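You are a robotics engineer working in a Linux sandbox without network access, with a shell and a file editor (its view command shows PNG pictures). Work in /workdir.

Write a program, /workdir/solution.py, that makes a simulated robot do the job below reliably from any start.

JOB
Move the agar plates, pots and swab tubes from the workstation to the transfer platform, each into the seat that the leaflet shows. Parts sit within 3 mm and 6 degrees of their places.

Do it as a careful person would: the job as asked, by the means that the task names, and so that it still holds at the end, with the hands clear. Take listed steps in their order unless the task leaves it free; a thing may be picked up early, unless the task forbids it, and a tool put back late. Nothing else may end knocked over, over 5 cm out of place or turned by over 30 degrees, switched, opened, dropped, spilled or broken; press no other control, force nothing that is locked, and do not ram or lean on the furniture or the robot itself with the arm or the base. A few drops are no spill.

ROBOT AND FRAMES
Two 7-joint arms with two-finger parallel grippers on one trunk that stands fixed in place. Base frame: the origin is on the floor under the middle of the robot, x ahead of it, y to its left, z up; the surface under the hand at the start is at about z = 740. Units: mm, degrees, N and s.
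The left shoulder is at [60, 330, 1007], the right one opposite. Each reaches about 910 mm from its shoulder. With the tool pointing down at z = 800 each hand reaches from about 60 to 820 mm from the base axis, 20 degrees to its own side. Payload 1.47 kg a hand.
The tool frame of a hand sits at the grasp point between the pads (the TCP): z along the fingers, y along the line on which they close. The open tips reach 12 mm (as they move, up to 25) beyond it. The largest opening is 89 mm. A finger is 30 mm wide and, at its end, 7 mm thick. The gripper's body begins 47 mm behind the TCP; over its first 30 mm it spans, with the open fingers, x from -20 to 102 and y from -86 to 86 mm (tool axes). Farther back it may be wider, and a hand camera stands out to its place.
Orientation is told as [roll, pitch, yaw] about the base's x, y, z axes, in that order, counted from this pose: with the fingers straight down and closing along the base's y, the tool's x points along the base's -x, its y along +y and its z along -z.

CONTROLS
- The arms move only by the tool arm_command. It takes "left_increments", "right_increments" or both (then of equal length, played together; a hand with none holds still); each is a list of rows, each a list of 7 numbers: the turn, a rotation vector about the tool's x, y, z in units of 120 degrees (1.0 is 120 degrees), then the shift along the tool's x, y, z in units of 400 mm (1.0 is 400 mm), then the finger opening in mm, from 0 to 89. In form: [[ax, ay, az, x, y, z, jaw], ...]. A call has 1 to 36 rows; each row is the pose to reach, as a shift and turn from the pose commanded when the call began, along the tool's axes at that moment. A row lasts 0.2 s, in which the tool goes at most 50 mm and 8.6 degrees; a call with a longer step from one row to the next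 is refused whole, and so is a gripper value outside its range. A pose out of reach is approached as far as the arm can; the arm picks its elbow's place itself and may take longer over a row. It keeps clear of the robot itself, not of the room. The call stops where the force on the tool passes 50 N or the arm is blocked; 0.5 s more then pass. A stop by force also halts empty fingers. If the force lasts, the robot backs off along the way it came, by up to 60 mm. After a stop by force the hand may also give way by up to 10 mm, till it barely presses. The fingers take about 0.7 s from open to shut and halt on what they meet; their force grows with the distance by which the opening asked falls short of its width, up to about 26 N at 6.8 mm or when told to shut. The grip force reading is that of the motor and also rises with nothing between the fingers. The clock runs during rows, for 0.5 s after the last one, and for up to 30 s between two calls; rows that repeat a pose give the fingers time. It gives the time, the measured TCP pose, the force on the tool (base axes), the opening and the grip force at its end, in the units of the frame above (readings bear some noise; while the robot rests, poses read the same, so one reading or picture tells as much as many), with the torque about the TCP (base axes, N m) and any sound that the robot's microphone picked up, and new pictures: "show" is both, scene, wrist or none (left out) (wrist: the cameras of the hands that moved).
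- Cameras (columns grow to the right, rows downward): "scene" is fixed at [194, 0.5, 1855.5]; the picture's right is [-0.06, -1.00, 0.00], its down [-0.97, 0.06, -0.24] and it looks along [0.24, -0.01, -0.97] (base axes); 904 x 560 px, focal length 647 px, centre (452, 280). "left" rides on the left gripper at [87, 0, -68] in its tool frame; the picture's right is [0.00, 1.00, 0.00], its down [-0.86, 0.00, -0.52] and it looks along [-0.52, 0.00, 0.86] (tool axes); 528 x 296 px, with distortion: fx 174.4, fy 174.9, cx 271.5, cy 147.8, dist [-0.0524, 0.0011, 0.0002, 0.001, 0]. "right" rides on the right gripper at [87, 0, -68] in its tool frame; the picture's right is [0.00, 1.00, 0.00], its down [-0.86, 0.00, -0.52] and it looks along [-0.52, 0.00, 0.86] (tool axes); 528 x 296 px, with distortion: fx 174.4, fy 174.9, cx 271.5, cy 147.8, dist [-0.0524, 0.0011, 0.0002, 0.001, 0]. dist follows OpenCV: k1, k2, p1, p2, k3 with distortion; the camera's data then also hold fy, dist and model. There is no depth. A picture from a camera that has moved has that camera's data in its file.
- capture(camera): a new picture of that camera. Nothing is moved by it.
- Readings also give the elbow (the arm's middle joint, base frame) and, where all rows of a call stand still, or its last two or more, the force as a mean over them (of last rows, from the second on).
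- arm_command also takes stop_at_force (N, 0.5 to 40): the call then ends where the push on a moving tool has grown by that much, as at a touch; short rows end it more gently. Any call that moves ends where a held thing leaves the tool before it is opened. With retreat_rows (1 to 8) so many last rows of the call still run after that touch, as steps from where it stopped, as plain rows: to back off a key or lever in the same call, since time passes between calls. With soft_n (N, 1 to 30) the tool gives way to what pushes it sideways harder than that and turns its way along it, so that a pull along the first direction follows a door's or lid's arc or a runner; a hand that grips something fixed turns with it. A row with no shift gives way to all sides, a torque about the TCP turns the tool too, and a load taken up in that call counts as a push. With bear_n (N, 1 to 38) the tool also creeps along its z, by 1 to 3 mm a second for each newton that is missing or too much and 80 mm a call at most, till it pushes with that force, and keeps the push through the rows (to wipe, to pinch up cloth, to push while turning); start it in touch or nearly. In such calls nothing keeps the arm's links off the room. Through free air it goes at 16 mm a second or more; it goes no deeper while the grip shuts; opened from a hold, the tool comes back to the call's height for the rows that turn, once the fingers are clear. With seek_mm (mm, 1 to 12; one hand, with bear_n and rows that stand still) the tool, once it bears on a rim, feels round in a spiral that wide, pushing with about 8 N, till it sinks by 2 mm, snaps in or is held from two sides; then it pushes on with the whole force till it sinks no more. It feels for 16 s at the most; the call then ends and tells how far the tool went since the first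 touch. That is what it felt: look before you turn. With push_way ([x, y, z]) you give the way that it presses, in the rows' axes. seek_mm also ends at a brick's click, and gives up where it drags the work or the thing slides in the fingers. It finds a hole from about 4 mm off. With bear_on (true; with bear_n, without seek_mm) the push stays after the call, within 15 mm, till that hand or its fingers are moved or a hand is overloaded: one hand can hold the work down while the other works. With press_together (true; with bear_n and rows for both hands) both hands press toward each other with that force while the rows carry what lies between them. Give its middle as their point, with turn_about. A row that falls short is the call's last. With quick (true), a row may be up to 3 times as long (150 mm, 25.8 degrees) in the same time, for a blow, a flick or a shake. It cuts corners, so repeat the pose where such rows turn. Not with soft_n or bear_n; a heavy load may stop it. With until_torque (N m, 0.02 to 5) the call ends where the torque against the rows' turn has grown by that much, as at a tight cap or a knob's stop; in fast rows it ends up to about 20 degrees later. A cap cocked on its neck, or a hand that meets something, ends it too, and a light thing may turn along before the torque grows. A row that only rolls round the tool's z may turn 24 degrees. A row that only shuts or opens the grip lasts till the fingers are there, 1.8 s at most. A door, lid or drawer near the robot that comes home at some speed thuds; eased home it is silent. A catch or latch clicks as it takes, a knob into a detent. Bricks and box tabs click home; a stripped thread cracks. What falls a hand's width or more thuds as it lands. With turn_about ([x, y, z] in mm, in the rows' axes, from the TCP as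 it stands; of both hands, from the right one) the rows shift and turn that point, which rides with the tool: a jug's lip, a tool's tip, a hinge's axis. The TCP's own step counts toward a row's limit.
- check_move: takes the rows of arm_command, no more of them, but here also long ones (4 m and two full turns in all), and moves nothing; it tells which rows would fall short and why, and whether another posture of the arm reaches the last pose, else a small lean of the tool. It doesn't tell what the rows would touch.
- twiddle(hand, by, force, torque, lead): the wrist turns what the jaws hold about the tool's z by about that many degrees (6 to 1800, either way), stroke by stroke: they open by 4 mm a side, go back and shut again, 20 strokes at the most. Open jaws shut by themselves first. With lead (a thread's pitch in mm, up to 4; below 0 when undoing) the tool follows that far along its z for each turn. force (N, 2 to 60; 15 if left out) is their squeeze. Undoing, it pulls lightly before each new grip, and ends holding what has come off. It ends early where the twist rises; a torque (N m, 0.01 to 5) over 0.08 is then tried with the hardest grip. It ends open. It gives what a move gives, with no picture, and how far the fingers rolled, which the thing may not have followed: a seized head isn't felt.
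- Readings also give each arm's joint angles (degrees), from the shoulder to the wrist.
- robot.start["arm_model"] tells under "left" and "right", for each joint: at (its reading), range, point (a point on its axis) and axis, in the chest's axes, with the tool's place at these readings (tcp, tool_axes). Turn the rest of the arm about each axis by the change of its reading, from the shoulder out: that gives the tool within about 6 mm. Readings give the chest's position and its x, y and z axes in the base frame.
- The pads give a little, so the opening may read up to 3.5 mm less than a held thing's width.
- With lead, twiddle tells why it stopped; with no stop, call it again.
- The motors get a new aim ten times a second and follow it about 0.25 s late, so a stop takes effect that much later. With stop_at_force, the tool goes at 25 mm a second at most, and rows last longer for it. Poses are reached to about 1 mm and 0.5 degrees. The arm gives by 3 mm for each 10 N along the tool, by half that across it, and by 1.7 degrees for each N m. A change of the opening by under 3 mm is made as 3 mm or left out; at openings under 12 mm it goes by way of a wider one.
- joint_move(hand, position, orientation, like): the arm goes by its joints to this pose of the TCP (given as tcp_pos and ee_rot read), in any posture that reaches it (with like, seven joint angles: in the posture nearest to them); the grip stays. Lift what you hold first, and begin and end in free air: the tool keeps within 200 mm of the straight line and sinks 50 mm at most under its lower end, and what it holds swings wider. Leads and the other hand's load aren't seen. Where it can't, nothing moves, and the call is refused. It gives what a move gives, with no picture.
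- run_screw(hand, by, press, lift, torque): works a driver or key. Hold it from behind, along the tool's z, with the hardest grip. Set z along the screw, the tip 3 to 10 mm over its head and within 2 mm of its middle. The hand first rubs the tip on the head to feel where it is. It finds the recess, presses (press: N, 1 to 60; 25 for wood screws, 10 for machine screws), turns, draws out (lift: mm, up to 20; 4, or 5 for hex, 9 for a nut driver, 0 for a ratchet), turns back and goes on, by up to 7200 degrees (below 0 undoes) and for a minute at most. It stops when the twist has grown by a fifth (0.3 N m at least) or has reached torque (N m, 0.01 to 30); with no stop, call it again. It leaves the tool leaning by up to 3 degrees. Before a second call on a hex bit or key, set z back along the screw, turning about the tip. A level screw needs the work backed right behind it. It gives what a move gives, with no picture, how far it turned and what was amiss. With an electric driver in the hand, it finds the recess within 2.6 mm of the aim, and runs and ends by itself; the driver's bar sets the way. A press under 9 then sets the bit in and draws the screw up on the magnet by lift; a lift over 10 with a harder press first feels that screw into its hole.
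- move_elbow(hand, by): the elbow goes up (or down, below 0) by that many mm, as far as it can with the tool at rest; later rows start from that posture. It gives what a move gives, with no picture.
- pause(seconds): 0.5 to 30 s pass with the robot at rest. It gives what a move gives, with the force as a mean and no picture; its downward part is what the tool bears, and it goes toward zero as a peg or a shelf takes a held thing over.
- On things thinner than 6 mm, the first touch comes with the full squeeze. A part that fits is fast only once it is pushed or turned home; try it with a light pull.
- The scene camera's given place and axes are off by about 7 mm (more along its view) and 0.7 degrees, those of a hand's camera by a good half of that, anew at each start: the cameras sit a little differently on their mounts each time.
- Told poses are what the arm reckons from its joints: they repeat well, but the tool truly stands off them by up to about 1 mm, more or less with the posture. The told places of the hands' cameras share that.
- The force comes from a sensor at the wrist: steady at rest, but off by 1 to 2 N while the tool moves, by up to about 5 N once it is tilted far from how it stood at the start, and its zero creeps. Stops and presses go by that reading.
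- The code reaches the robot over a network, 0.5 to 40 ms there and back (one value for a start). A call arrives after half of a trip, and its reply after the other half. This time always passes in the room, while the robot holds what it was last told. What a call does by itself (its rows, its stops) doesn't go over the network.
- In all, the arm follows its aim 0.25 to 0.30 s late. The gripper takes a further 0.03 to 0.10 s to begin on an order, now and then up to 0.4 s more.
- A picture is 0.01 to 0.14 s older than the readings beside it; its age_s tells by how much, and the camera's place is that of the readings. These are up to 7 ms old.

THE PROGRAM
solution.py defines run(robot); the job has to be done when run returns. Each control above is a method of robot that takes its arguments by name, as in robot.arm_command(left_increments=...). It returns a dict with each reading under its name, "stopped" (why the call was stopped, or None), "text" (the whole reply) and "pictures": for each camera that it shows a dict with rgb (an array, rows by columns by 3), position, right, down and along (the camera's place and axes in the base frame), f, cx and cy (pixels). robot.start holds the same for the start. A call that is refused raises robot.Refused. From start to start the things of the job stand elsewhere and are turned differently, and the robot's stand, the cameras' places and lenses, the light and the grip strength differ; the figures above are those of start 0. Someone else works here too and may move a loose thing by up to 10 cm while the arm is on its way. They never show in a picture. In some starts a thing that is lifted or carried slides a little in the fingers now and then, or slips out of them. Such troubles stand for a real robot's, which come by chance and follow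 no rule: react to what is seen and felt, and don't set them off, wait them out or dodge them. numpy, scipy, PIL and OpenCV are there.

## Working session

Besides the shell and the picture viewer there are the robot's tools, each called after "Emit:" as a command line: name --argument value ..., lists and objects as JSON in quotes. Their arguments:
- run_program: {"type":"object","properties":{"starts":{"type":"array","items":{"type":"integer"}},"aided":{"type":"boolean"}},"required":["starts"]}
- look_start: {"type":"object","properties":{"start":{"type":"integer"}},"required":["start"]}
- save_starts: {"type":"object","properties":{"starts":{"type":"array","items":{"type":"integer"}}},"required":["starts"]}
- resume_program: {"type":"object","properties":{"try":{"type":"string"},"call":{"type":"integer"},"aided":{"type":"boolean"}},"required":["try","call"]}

Start 0 reads:
clock: 0.0
left_tcp_pos: [372.6, 274.8, 1097.1]
left_ee_rot: [0.0, 0.0, 0.1]
left_wrist_force: [0.0, 0.0, 0.0]
left_torque: [0.0, 0.0, 0.0]
left_width: 88.8
left_grasp_force: 0.0
left_joint angles: [33.4, -32.5, -16.5, 123.8, -8.8, 87.7, -160.2]
left_elbow: [-27.8, 406.0, 1281.2]
right_tcp_pos: [382.0, -85.5, 1089.0]
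right_ee_rot: [0.0, 0.0, 0.0]
right_wrist_force: [0.0, 0.0, 0.0]
right_torque: [0.0, 0.0, 0.0]
right_width: 88.8
right_grasp_force: 0.0
right_joint angles: [45.2, -14.4, -6.9, 111.8, -1.7, 82.5, -141.2]
right_elbow: [48.9, -350.0, 1304.1]
chest position: [-0.1, -0.1, 1007.2]
chest axes: [[1.0, 0.0004, 0.0], [-0.0004, 1.0, 0.0], [0.0, 0.0, 1.0]]
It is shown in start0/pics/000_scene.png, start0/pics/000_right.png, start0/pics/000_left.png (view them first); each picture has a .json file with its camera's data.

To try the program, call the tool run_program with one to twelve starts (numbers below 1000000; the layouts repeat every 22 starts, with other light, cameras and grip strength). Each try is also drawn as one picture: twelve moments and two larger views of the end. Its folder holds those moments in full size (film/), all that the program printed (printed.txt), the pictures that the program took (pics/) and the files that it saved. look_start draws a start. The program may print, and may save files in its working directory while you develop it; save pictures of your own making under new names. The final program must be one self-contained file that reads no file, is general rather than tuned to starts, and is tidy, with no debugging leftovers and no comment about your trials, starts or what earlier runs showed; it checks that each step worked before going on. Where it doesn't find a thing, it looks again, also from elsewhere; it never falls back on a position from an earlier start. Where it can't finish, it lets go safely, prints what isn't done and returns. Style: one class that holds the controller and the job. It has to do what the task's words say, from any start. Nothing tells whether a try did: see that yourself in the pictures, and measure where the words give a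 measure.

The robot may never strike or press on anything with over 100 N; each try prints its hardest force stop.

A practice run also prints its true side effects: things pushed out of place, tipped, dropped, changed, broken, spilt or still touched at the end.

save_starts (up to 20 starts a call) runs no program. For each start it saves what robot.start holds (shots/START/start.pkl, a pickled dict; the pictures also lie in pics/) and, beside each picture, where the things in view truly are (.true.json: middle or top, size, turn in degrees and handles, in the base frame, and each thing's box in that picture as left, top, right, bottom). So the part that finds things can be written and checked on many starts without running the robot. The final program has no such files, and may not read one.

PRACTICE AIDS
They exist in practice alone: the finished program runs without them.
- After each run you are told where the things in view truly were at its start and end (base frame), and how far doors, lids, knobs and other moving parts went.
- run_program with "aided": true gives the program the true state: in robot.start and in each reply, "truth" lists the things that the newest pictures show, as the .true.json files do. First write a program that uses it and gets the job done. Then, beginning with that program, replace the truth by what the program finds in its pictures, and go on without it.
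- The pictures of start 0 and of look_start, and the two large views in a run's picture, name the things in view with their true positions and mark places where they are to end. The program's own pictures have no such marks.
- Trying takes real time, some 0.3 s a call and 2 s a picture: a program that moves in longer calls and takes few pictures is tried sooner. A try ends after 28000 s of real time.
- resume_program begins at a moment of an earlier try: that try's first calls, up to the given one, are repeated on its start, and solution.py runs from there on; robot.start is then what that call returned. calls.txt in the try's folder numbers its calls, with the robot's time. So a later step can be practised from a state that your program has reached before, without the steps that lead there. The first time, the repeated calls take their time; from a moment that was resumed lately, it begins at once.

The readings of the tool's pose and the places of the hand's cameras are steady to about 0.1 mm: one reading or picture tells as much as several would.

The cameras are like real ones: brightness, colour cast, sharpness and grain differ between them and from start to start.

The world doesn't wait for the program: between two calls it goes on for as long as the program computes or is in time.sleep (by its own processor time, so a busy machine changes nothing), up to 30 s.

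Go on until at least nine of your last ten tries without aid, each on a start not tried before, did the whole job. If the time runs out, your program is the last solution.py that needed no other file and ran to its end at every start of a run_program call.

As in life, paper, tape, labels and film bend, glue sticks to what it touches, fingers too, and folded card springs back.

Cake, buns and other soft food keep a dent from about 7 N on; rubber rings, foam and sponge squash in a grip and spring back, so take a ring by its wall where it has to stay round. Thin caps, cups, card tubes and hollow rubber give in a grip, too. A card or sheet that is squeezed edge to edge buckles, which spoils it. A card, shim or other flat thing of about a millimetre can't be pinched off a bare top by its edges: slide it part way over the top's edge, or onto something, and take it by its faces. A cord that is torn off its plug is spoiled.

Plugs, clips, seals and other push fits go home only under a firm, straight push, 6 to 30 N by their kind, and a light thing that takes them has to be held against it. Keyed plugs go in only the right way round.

```bash
cd /workdir; ls -laR . | head -50; for f in start0/pics/*.json; do echo $f; cat $f; echo; done; nproc; free -g; python3 -c "import cv2, scipy, numpy; print(cv2.__version__, scipy.__version__, numpy.__version__)"
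```

```text
.:
total 16
drwxr-xr-x  4 agent agent 4096 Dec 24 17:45 .
drwxr-xr-x 22 root  root  4096 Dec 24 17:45 ..
drwxr-xr-x  2 agent agent 4096 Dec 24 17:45 pics
drwxr-xr-x  3 agent agent 4096 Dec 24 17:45 start0

./pics:
total 8
drwxr-xr-x 2 agent agent 4096 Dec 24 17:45 .
drwxr-xr-x 4 agent agent 4096 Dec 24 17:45 ..

./start0:
total 12
drwxr-xr-x 3 agent agent 4096 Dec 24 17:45 .
drwxr-xr-x 4 agent agent 4096 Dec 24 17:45 ..
drwxr-xr-x 2 agent agent 4096 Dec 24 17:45 pics

./start0/pics:
total 1036
drwxr-xr-x 2 agent agent   4096 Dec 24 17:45 .
drwxr-xr-x 3 agent agent   4096 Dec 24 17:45 ..
-rw-r--r-- 1 agent agent    271 Jan  1  1970 000_left.json
-rw-r--r-- 1 agent agent 199619 Jan  1  1970 000_left.png
-rw-r--r-- 1 agent agent    272 Jan  1  1970 000_right.json
-rw-r--r-- 1 agent agent 179614 Jan  1  1970 000_right.png
-rw-r--r-- 1 agent agent    195 Jan  1  1970 000_scene.json
-rw-r--r-- 1 agent agent 659161 Jan  1  1970 000_scene.png
start0/pics/000_left.json
{"position": [285.5, 274.6, 1164.5], "right": [-0.0011, 1.0, -0.001], "down": [0.8553, 0.0014, 0.5181], "along": [0.5181, -0.0002, -0.8553], "f": 174.4, "cx": 271.5, "cy": 147.8, "fy": 174.9, "dist": [-0.0524, 0.0011, 0.0002, 0.001, 0], "model": "radial", "age_s": 0.031}
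start0/pics/000_right.json
{"position": [295.5, -85.8, 1155.8], "right": [0.0006, 1.0, -0.0007], "down": [0.8554, -0.0001, 0.5181], "along": [0.5181, -0.0009, -0.8554], "f": 174.4, "cx": 271.5, "cy": 147.8, "fy": 174.9, "dist": [-0.0524, 0.0011, 0.0002, 0.001, 0], "model": "radial", "age_s": 0.024}
start0/pics/000_scene.json
{"position": [194.0, 0.5, 1855.5], "right": [-0.0595, -0.9982, 0.0], "down": [-0.9686, 0.0578, -0.2418], "along": [0.2413, -0.0144, -0.9703], "f": 646.9, "cx": 452.0, "cy": 280.0, "age_s": 0.026}
2
               total        used        free      shared  buff/cache   available
Mem:               3           0           3           0           0           3
Swap:              0           0           0
4.12.0 1.16.1 2.3.5
```

View /workdir/start0/pics/000_scene.png

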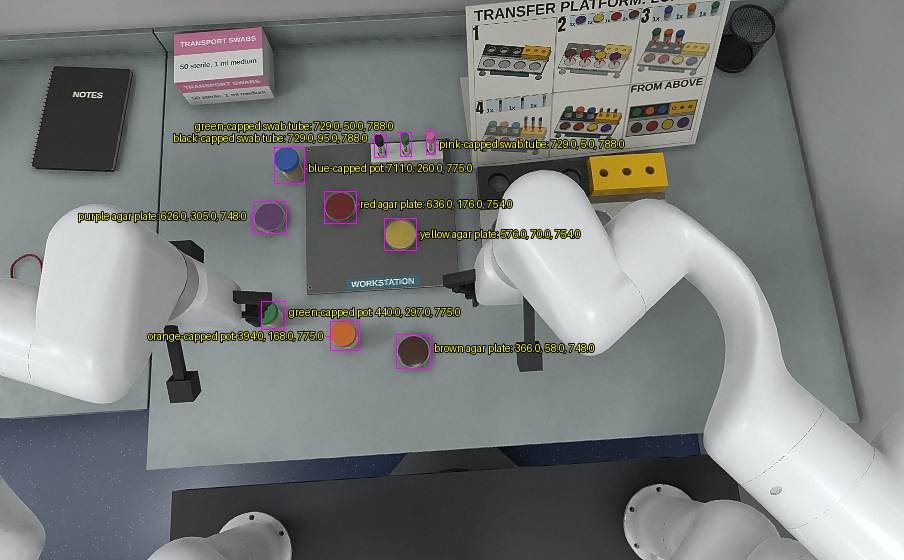

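View /workdir/start0/pics/000_right.png

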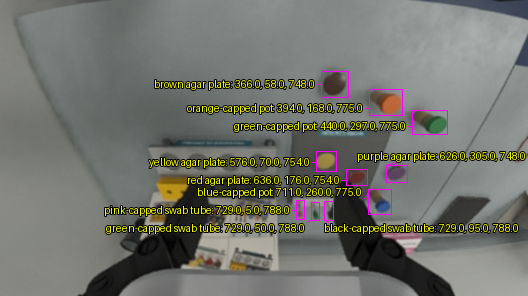

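View /workdir/start0/pics/000_left.png

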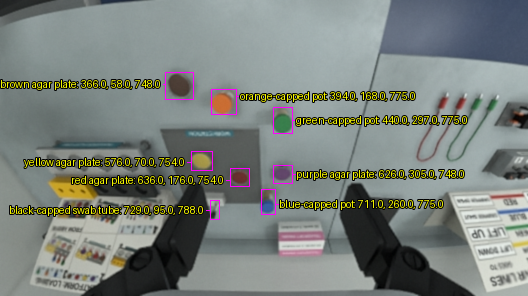

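Emit:
save_starts --starts '[0,1,2,3,4,5,6,7,8,9,10,11,12,13,14,15,16,17,18,19]'

```text
shots/0: start.pkl, pics/000_scene.true.json, pics/000_right.true.json, pics/000_left.true.json
shots/1: start.pkl, pics/000_scene.true.json, pics/000_right.true.json, pics/000_left.true.json
shots/2: start.pkl, pics/000_scene.true.json, pics/000_right.true.json, pics/000_left.true.json
shots/3: start.pkl, pics/000_scene.true.json, pics/000_right.true.json, pics/000_left.true.json
shots/4: start.pkl, pics/000_scene.true.json, pics/000_right.true.json, pics/000_left.true.json
shots/5: start.pkl, pics/000_scene.true.json, pics/000_right.true.json, pics/000_left.true.json
shots/6: start.pkl, pics/000_scene.true.json, pics/000_right.true.json, pics/000_left.true.json
shots/7: start.pkl, pics/000_scene.true.json, pics/000_right.true.json, pics/000_left.true.json
shots/8: start.pkl, pics/000_scene.true.json, pics/000_right.true.json, pics/000_left.true.json
shots/9: start.pkl, pics/000_scene.true.json, pics/000_right.true.json, pics/000_left.true.json
shots/10: start.pkl, pics/000_scene.true.json, pics/000_right.true.json, pics/000_left.true.json
shots/11: start.pkl, pics/000_scene.true.json, pics/000_right.true.json, pics/000_left.true.json
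shots/12: start.pkl, pics/000_scene.true.json, pics/000_right.true.json, pics/000_left.true.json
shots/13: start.pkl, pics/000_scene.true.json, pics/000_right.true.json, pics/000_left.true.json
shots/14: start.pkl, pics/000_scene.true.json, pics/000_right.true.json, pics/000_left.true.json
shots/15: start.pkl, pics/000_scene.true.json, pics/000_right.true.json, pics/000_left.true.json
shots/16: start.pkl, pics/000_scene.true.json, pics/000_right.true.json, pics/000_left.true.json
shots/17: start.pkl, pics/000_scene.true.json, pics/000_right.true.json, pics/000_left.true.json
shots/18: start.pkl, pics/000_scene.true.json, pics/000_right.true.json, pics/000_left.true.json
shots/19: start.pkl, pics/000_scene.true.json, pics/000_right.true.json, pics/000_left.true.json
```

Emit:
save_starts --starts '[20,21,22,23]'

```text
shots/20: start.pkl, pics/000_scene.true.json, pics/000_right.true.json, pics/000_left.true.json
shots/21: start.pkl, pics/000_scene.true.json, pics/000_right.true.json, pics/000_left.true.json
shots/22: start.pkl, pics/000_scene.true.json, pics/000_right.true.json, pics/000_left.true.json
shots/23: start.pkl, pics/000_scene.true.json, pics/000_right.true.json, pics/000_left.true.json
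```

```bash
cd /workdir; ls -R shots/0; cat shots/0/pics/000_scene.true.json; echo; python3 -c "
import pickle
d=pickle.load(open('shots/0/start.pkl','rb'))
for k,v in d.items():
    if k=='pictures':
        for c,p in v.items(): print(c,{a:(b if a!='rgb' else b.shape) for a,b in p.items()})
    else: print(k,v)
"
```

```text
shots/0:
pics
start.pkl

shots/0/pics:
000_left.json
000_left.png
000_left.true.json
000_right.json
000_right.png
000_right.true.json
000_scene.json
000_scene.png
000_scene.true.json
{"time_s": 0.0, "things": [{"name": "brown agar plate", "centre": [366.0, 58.0, 748.0], "size": [57.0, 57.0, 16.0], "yaw": 52.0, "tilt": 0, "foot_top_z": [740.0, 756.0], "box": [396, 334, 430, 368]}, {"name": "red agar plate", "centre": [636.0, 176.0, 754.0], "size": [57.0, 57.0, 16.0], "yaw": -70.0, "tilt": 0, "foot_top_z": [746.0, 762.0], "box": [324, 191, 356, 223]}, {"name": "yellow agar plate", "centre": [576.0, 70.0, 754.0], "size": [57.0, 57.0, 16.0], "yaw": 123.0, "tilt": 0, "foot_top_z": [746.0, 762.0], "box": [384, 218, 416, 250]}, {"name": "purple agar plate", "centre": [626.0, 305.0, 748.0], "size": [57.0, 57.0, 16.0], "yaw": -77.0, "tilt": 0, "foot_top_z": [740.0, 756.0], "box": [253, 201, 286, 233]}, {"name": "green-capped pot", "centre": [440.0, 297.0, 775.0], "size": [42.0, 42.0, 71.0], "yaw": 116.0, "tilt": 0, "foot_top_z": [740.0, 811.0], "box": [261, 301, 285, 329]}, {"name": "orange-capped pot", "centre": [394.0, 168.0, 775.0], "size": [42.0, 42.0, 71.0], "yaw": 165.0, "tilt": 0, "foot_top_z": [740.0, 811.0], "box": [330, 321, 359, 350]}, {"name": "blue-capped pot", "centre": [711.0, 260.0, 775.0], "size": [42.0, 42.0, 71.0], "yaw": 170.0, "tilt": 0, "foot_top_z": [740.0, 811.0], "box": [274, 147, 304, 183]}, {"name": "pink-capped swab tube", "centre":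 [729.0, 5.0, 788.0], "size": [15.0, 15.0, 85.0], "yaw": -90.0, "tilt": 0, "foot_top_z": [746.0, 831.0], "box": [426, 131, 435, 154]}, {"name": "black-capped swab tube", "centre": [729.0, 95.0, 788.0], "size": [15.0, 15.0, 85.0], "yaw": -90.0, "tilt": 0, "foot_top_z": [746.0, 831.0], "box": [374, 134, 386, 157]}, {"name": "green-capped swab tube", "centre": [729.0, 50.0, 788.0], "size": [15.0, 15.0, 85.0], "yaw": -90.0, "tilt": 0, "foot_top_z": [746.0, 831.0], "box": [400, 132, 411, 156]}]}
stopped None
text clock: 0.0
left_tcp_pos: [372.6, 274.8, 1097.1]
left_ee_rot: [0.0, 0.0, 0.1]
left_wrist_force: [0.0, 0.0, 0.0]
left_torque: [0.0, 0.0, 0.0]
left_width: 88.8
left_grasp_force: 0.0
left_joint angles: [33.4, -32.5, -16.5, 123.8, -8.8, 87.7, -160.2]
left_elbow: [-27.8, 406.0, 1281.2]
right_tcp_pos: [382.0, -85.5, 1089.0]
right_ee_rot: [0.0, 0.0, 0.0]
right_wrist_force: [0.0, 0.0, 0.0]
right_torque: [0.0, 0.0, 0.0]
right_width: 88.8
right_grasp_force: 0.0
right_joint angles: [45.2, -14.4, -6.9, 111.8, -1.7, 82.5, -141.2]
right_elbow: [48.9, -350.0, 1304.1]
chest position: [-0.1, -0.1, 1007.2]
chest axes: [[1.0, 0.0004, 0.0], [-0.0004, 1.0, 0.0], [0.0, 0.0, 1.0]]
clock 0.0
left_tcp_pos [372.6, 274.8, 1097.1]
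left_ee_rot [0.0, 0.0, 0.1]
left_wrist_force [0.0, 0.0, 0.0]
left_torque [0.0, 0.0, 0.0]
left_width 88.8
left_grasp_force 0.0
left_joint angles [33.4, -32.5, -16.5, 123.8, -8.8, 87.7, -160.2]
left_elbow [-27.8, 406.0, 1281.2]
right_tcp_pos [382.0, -85.5, 1089.0]
right_ee_rot [0.0, 0.0, 0.0]
right_wrist_force [0.0, 0.0, 0.0]
right_torque [0.0, 0.0, 0.0]
right_width 88.8
right_grasp_force 0.0
right_joint angles [45.2, -14.4, -6.9, 111.8, -1.7, 82.5, -141.2]
right_elbow [48.9, -350.0, 1304.1]
chest position [-0.1, -0.1, 1007.2]
chest axes [[1.0, 0.0004, 0.0], [-0.0004, 1.0, 0.0], [0.0, 0.0, 1.0]]
scene {'position': array([1.9400e+02, 5.0000e-01, 1.8555e+03]), 'right': array([-0.0595, -0.9982,  0.    ]), 'down': array([-0.9686,  0.0578, -0.2418]), 'along': array([ 0.2413, -0.0144, -0.9703]), 'f': 646.9, 'cx': 452.0, 'cy': 280.0, 'age_s': 0.026, 'rgb': (560, 904, 3)}
right {'position': array([ 295.5,  -85.8, 1155.8]), 'right': array([ 6.e-04,  1.e+00, -7.e-04]), 'down': array([ 8.554e-01, -1.000e-04,  5.181e-01]), 'along': array([ 0.5181, -0.0009, -0.8554]), 'f': 174.4, 'cx': 271.5, 'cy': 147.8, 'fy': 174.9, 'dist': array([-0.0524,  0.0011,  0.0002,  0.001 ,  0.    ]), 'model': 'radial', 'age_s': 0.024, 'rgb': (296, 528, 3)}
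left {'position': array([ 285.5,  274.6, 1164.5]), 'right': array([-0.0011,  1.    , -0.001 ]), 'down': array([0.8553, 0.0014, 0.5181]), 'along': array([ 5.181e-01, -2.000e-04, -8.553e-01]), 'f': 174.4, 'cx': 271.5, 'cy': 147.8, 'fy': 174.9, 'dist': array([-0.0524,  0.0011,  0.0002,  0.001 ,  0.    ]), 'model': 'radial', 'age_s': 0.031, 'rgb': (296, 528, 3)}
arm_model {'left': {'at': [33.41, -32.54, -16.49, 123.8, -8.79, 87.66, -160.19], 'range': [[-175.0, 175.0], [-116.0, 118.0], [-175.0, 175.0], [-3.0, 181.0], [-175.0, 175.0], [-95.0, 178.0], [-175.0, 175.0]], 'point': [[60.0, 330.0, 0.0], [60.0, 330.0, 0.0], [-71.5, 416.8, 247.0], [-27.9, 405.8, 274.1], [301.1, 300.2, 336.8], [301.1, 300.2, 336.8], [372.6, 274.5, 239.8]], 'axis': [[0.0, 0.0, -1.0], [0.5507, 0.8347, 0.0], [0.449, -0.2962, -0.843], [0.3283, 0.9322, -0.1526], [-0.9403, 0.3378, 0.0405], [0.3381, 0.9411, 0.0001], [-0.0004, 0.0001, 1.0]], 'slides': [False, False, False, False, False, False, False], 'tcp': [372.7, 274.5, 90.0], 'tool_axes': [[-1.0, -0.0009, -0.0004], [-0.0009, 1.0, -0.0001], [0.0004, -0.0001, -1.0]]}, 'right': {'at': [45.21, -14.41, -6.87, 111.83, -1.74, 82.46, -141.22], 'range': [[-175.0, 175.0], [-116.0, 118.0], [-175.0, 175.0], [-3.0, 181.0], [-175.0, 175.0], [-95.0, 178.0], [-175.0, 175.0]], 'point': [[60.0, -330.0, 0.0], [60.0, -330.0, 0.0], [8.6, -381.7, 283.8], [48.6, -350.3, 296.8], [322.7, -133.1, 328.7], [322.7, -133.1, 328.7], [382.0, -85.5, 231.8]], 'axis': [[0.0, 0.0, 1.0], [-0.7096, 0.7046, 0.0], [-0.1753, -0.1766, 0.9685], [-0.623, 0.7817, 0.0297], [0.7729, 0.621, -0.1308], [-0.6264, 0.7795, -0.0003], [0.0004, 0.0, -1.0]], 'slides': [False, False, False, False, False, False, False], 'tcp': [382.1, -85.5, 82.0], 'tool_axes': [[-1.0, 0.0, -0.0004], [0.0, 1.0, 0.0], [0.0004, 0.0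, -1.0]]}}
```

View /workdir/shots/0/pics/000_scene.png

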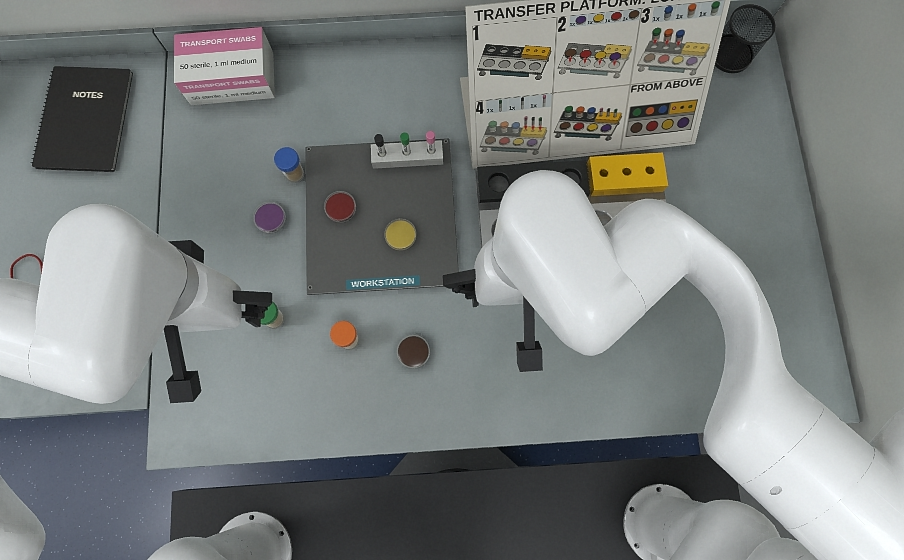

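```bash
cd /workdir; mkdir -p v; python3 -c "
from PIL import Image
import numpy as np
for g in range(4):
    W=Image.new('RGB',(904*2,560*3))
    for i in range(6):
        s=g*6+i
        W.paste(Image.open(f'shots/{s}/pics/000_scene.png'),((i%2)*904,(i//2)*560))
    W.save(f'v/scenes{g}.png')
"
python3 -c "
import json
for s in range(24):
    d=json.load(open(f'shots/{s}/pics/000_scene.true.json'))
    print(s, '; '.join(f\"{t['name'].replace('-capped','').replace('agar ','').replace('swab ','')} {[int(x) for x in t['centre']]} {[int(x) for x in t['size'][1:]]}\" for t in d['things']))
"
```

```text
0 brown plate [366, 58, 748] [57, 16]; red plate [636, 176, 754] [57, 16]; yellow plate [576, 70, 754] [57, 16]; purple plate [626, 305, 748] [57, 16]; green pot [440, 297, 775] [42, 71]; orange pot [394, 168, 775] [42, 71]; blue pot [711, 260, 775] [42, 71]; pink tube [729, 5, 788] [15, 85]; black tube [729, 95, 788] [15, 85]; green tube [729, 50, 788] [15, 85]
1 brown plate [620, 232, 754] [57, 16]; red plate [548, -39, 753] [57, 16]; yellow plate [782, 203, 752] [57, 16]; purple plate [612, 101, 754] [57, 16]; green pot [716, -187, 775] [42, 71]; orange pot [755, 312, 775] [42, 71]; blue pot [524, 59, 781] [42, 71]; pink tube [729, 5, 788] [15, 85]; black tube [729, 95, 788] [15, 85]; green tube [729, 50, 788] [15, 85]
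2 brown plate [565, 96, 754] [57, 16]; red plate [821, 243, 748] [57, 16]; yellow plate [566, 254, 754] [57, 16]; purple plate [687, 274, 754] [57, 16]; green pot [440, 281, 759] [42, 71]; orange pot [412, 89, 775] [42, 71]; blue pot [564, 395, 775] [42, 71]; pink tube [729, 105, 788] [15, 85]; black tube [729, 195, 788] [15, 85]; green tube [729, 150, 788] [15, 85]
3 brown plate [686, -11, 754] [57, 16]; red plate [750, 116, 754] [57, 16]; yellow plate [568, 197, 753] [57, 16]; purple plate [592, 27, 754] [57, 16]; green pot [653, 102, 781] [42, 71]; orange pot [712, 288, 775] [42, 71]; blue pot [656, -101, 775] [42, 71]; pink tube [779, -45, 788] [15, 85]; black tube [779, 45, 788] [15, 85]; green tube [779, 0, 788] [15, 85]
4 brown plate [551, 331, 748] [57, 16]; red plate [846, 123, 748] [57, 16]; yellow plate [460, 255, 751] [57, 16]; purple plate [588, 153, 754] [57, 16]; green pot [651, -45, 779] [42, 71]; orange pot [534, -11, 781] [42, 71]; blue pot [780, 301, 775] [42, 71]; pink tube [729, 5, 788] [15, 85]; black tube [729, 95, 788] [15, 85]; green tube [729, 50, 788] [15, 85]
5 brown plate [511, 2, 754] [57, 16]; red plate [543, 192, 754] [57, 16]; yellow plate [532, 314, 748] [57, 16]; purple plate [644, 146, 754] [57, 16]; green pot [648, 308, 775] [42, 71]; orange pot [864, 134, 775] [42, 71]; blue pot [675, 57, 781] [42, 71]; pink tube [729, 5, 788] [15, 85]; black tube [729, 95, 788] [15, 85]; green tube [729, 50, 788] [15, 85]
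6 brown plate [684, -24, 754] [57, 16]; red plate [410, 12, 748] [57, 16]; yellow plate [603, 116, 748] [57, 16]; purple plate [750, 103, 748] [57, 16]; green pot [923, -182, 775] [42, 71]; orange pot [876, -85, 775] [42, 71]; blue pot [641, -118, 781] [42, 71]; pink tube [729, -195, 788] [15, 85]; black tube [729, -105, 788] [15, 85]; green tube [729, -150, 788] [15, 85]; leaflet [834, -484, 873] [193, 265]
7 brown plate [618, 65, 754] [57, 16]; red plate [883, 203, 748] [57, 16]; yellow plate [583, 162, 754] [57, 16]; purple plate [333, 232, 748] [57, 16]; green pot [500, 347, 775] [42, 71]; orange pot [647, 248, 781] [42, 71]; blue pot [669, 149, 781] [42, 71]; pink tube [729, 55, 788] [15, 85]; black tube [729, 145, 788] [15, 85]; green tube [729, 100, 788] [15, 85]
8 brown plate [614, 427, 748] [57, 16]; red plate [536, 121, 754] [57, 16]; yellow plate [389, 174, 748] [57, 16]; purple plate [533, 262, 754] [57, 16]; green pot [823, 92, 775] [42, 71]; orange pot [647, 186, 781] [42, 71]; blue pot [748, 327, 781] [42, 71]; pink tube [729, 105, 788] [15, 85]; black tube [729, 195, 788] [15, 85]; green tube [729, 150, 788] [15, 85]
9 brown plate [650, 153, 754] [57, 16]; red plate [727, 274, 754] [57, 16]; yellow plate [471, 282, 753] [57, 16]; purple plate [856, 128, 748] [57, 16]; green pot [556, 192, 781] [42, 71]; orange pot [707, -29, 775] [42, 71]; blue pot [818, 203, 775] [42, 71]; pink tube [729, 55, 788] [15, 85]; black tube [729, 145, 788] [15, 85]; green tube [729, 100, 788] [15, 85]
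10 brown plate [413, -154, 748] [57, 16]; red plate [648, 335, 748] [57, 16]; yellow plate [514, 253, 751] [57, 16]; purple plate [464, -36, 748] [57, 16]; green pot [606, 158, 781] [42, 71]; orange pot [751, -161, 775] [42, 71]; blue pot [671, 36, 781] [42, 71]; pink tube [779, 5, 788] [15, 85]; black tube [779, 95, 788] [15, 85]; green tube [779, 50, 788] [15, 85]
11 brown plate [527, 31, 754] [57, 16]; red plate [676, 54, 754] [57, 16]; yellow plate [504, 129, 751] [57, 16]; purple plate [671, 287, 748] [57, 16]; green pot [484, -175, 775] [42, 71]; orange pot [763, 249, 775] [42, 71]; blue pot [523, 275, 775] [42, 71]; pink tube [779, -45, 788] [15, 85]; black tube [779, 45, 788] [15, 85]; green tube [779, 0, 788] [15, 85]
12 brown plate [342, -72, 748] [57, 16]; red plate [585, 20, 754] [57, 16]; yellow plate [596, 253, 752] [57, 16]; purple plate [461, 114, 752] [57, 16]; green pot [900, 128, 775] [42, 71]; orange pot [671, 81, 781] [42, 71]; blue pot [745, 259, 775] [42, 71]; pink tube [729, 5, 788] [15, 85]; black tube [729, 95, 788] [15, 85]; green tube [729, 50, 788] [15, 85]
13 brown plate [331, 244, 748] [57, 16]; red plate [602, 107, 754] [57, 16]; yellow plate [382, -29, 748] [57, 16]; purple plate [881, 173, 748] [57, 16]; green pot [593, 373, 775] [42, 71]; orange pot [833, 66, 775] [42, 71]; blue pot [581, 257, 781] [42, 71]; pink tube [729, 55, 788] [15, 85]; black tube [729, 145, 788] [15, 85]; green tube [729, 100, 788] [15, 85]
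14 brown plate [550, 141, 754] [57, 16]; red plate [736, 49, 751] [57, 16]; yellow plate [757, 303, 754] [57, 16]; purple plate [393, 253, 748] [57, 16]; green pot [625, 232, 781] [42, 71]; orange pot [828, 191, 775] [42, 71]; blue pot [517, 386, 775] [42, 71]; pink tube [729, 105, 788] [15, 85]; black tube [729, 195, 788] [15, 85]; green tube [729, 150, 788] [15, 85]
15 brown plate [494, -16, 754] [57, 16]; red plate [612, 94, 754] [57, 16]; yellow plate [341, -52, 748] [57, 16]; purple plate [335, 59, 748] [57, 16]; green pot [880, 140, 775] [42, 71]; orange pot [721, -146, 775] [42, 71]; blue pot [691, 230, 781] [42, 71]; pink tube [729, 5, 788] [15, 85]; black tube [729, 95, 788] [15, 85]; green tube [729, 50, 788] [15, 85]
16 brown plate [546, 100, 754] [57, 16]; red plate [537, 220, 754] [57, 16]; yellow plate [326, 89, 748] [57, 16]; purple plate [638, 207, 754] [57, 16]; green pot [644, 97, 781] [42, 71]; orange pot [699, -24, 775] [42, 71]; blue pot [646, 353, 775] [42, 71]; pink tube [729, 55, 788] [15, 85]; black tube [729, 145, 788] [15, 85]; green tube [729, 100, 788] [15, 85]
17 brown plate [494, 157, 754] [57, 16]; red plate [782, 315, 748] [57, 16]; yellow plate [444, 294, 748] [57, 16]; purple plate [377, -106, 748] [57, 16]; green pot [630, 136, 781] [42, 71]; orange pot [796, -1, 775] [42, 71]; blue pot [635, 30, 781] [42, 71]; pink tube [729, 5, 788] [15, 85]; black tube [729, 95, 788] [15, 85]; green tube [729, 50, 788] [15, 85]
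18 brown plate [646, 150, 754] [57, 16]; red plate [360, 233, 748] [57, 16]; yellow plate [527, 137, 754] [57, 16]; purple plate [738, 329, 754] [57, 16]; green pot [596, 50, 779] [42, 71]; orange pot [904, 202, 775] [42, 71]; blue pot [423, 38, 775] [42, 71]; pink tube [729, 105, 788] [15, 85]; black tube [729, 195, 788] [15, 85]; green tube [729, 150, 788] [15, 85]
19 brown plate [651, 162, 754] [57, 16]; red plate [321, 69, 748] [57, 16]; yellow plate [549, 404, 748] [57, 16]; purple plate [525, 264, 754] [57, 16]; green pot [913, 166, 775] [42, 71]; orange pot [788, 416, 775] [42, 71]; blue pot [404, 278, 775] [42, 71]; pink tube [729, 105, 788] [15, 85]; black tube [729, 195, 788] [15, 85]; green tube [729, 150, 788] [15, 85]; leaflet [844, -197, 873] [193, 265]
20 brown plate [325, -86, 748] [57, 16]; red plate [543, 45, 754] [57, 16]; yellow plate [876, 147, 748] [57, 16]; purple plate [711, 249, 753] [57, 16]; green pot [717, -192, 775] [42, 71]; orange pot [535, 119, 781] [42, 71]; blue pot [417, 130, 775] [42, 71]; pink tube [729, 5, 788] [15, 85]; black tube [729, 95, 788] [15, 85]; green tube [729, 50, 788] [15, 85]
21 brown plate [665, 187, 754] [57, 16]; red plate [661, 100, 754] [57, 16]; yellow plate [490, 262, 751] [57, 16]; purple plate [652, 11, 754] [57, 16]; green pot [452, 62, 775] [42, 71]; orange pot [910, 97, 775] [42, 71]; blue pot [734, 301, 775] [42, 71]; pink tube [729, 5, 788] [15, 85]; black tube [729, 95, 788] [15, 85]; green tube [729, 50, 788] [15, 85]
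22 brown plate [366, 58, 748] [57, 16]; red plate [636, 176, 754] [57, 16]; yellow plate [576, 70, 754] [57, 16]; purple plate [626, 305, 748] [57, 16]; green pot [440, 297, 775] [42, 71]; orange pot [394, 168, 775] [42, 71]; blue pot [711, 260, 775] [42, 71]; pink tube [729, 5, 788] [15, 85]; black tube [729, 95, 788] [15, 85]; green tube [729, 50, 788] [15, 85]; leaflet [807, -273, 873] [193, 265]
23 brown plate [620, 232, 754] [57, 16]; red plate [548, -39, 753] [57, 16]; yellow plate [782, 204, 752] [57, 16]; purple plate [612, 101, 754] [57, 16]; green pot [716, -187, 775] [42, 71]; orange pot [755, 312, 775] [42, 71]; blue pot [524, 59, 781] [42, 71]; pink tube [729, 5, 788] [15, 85]; black tube [729, 95, 788] [15, 85]; green tube [729, 50, 788] [15, 85]
```

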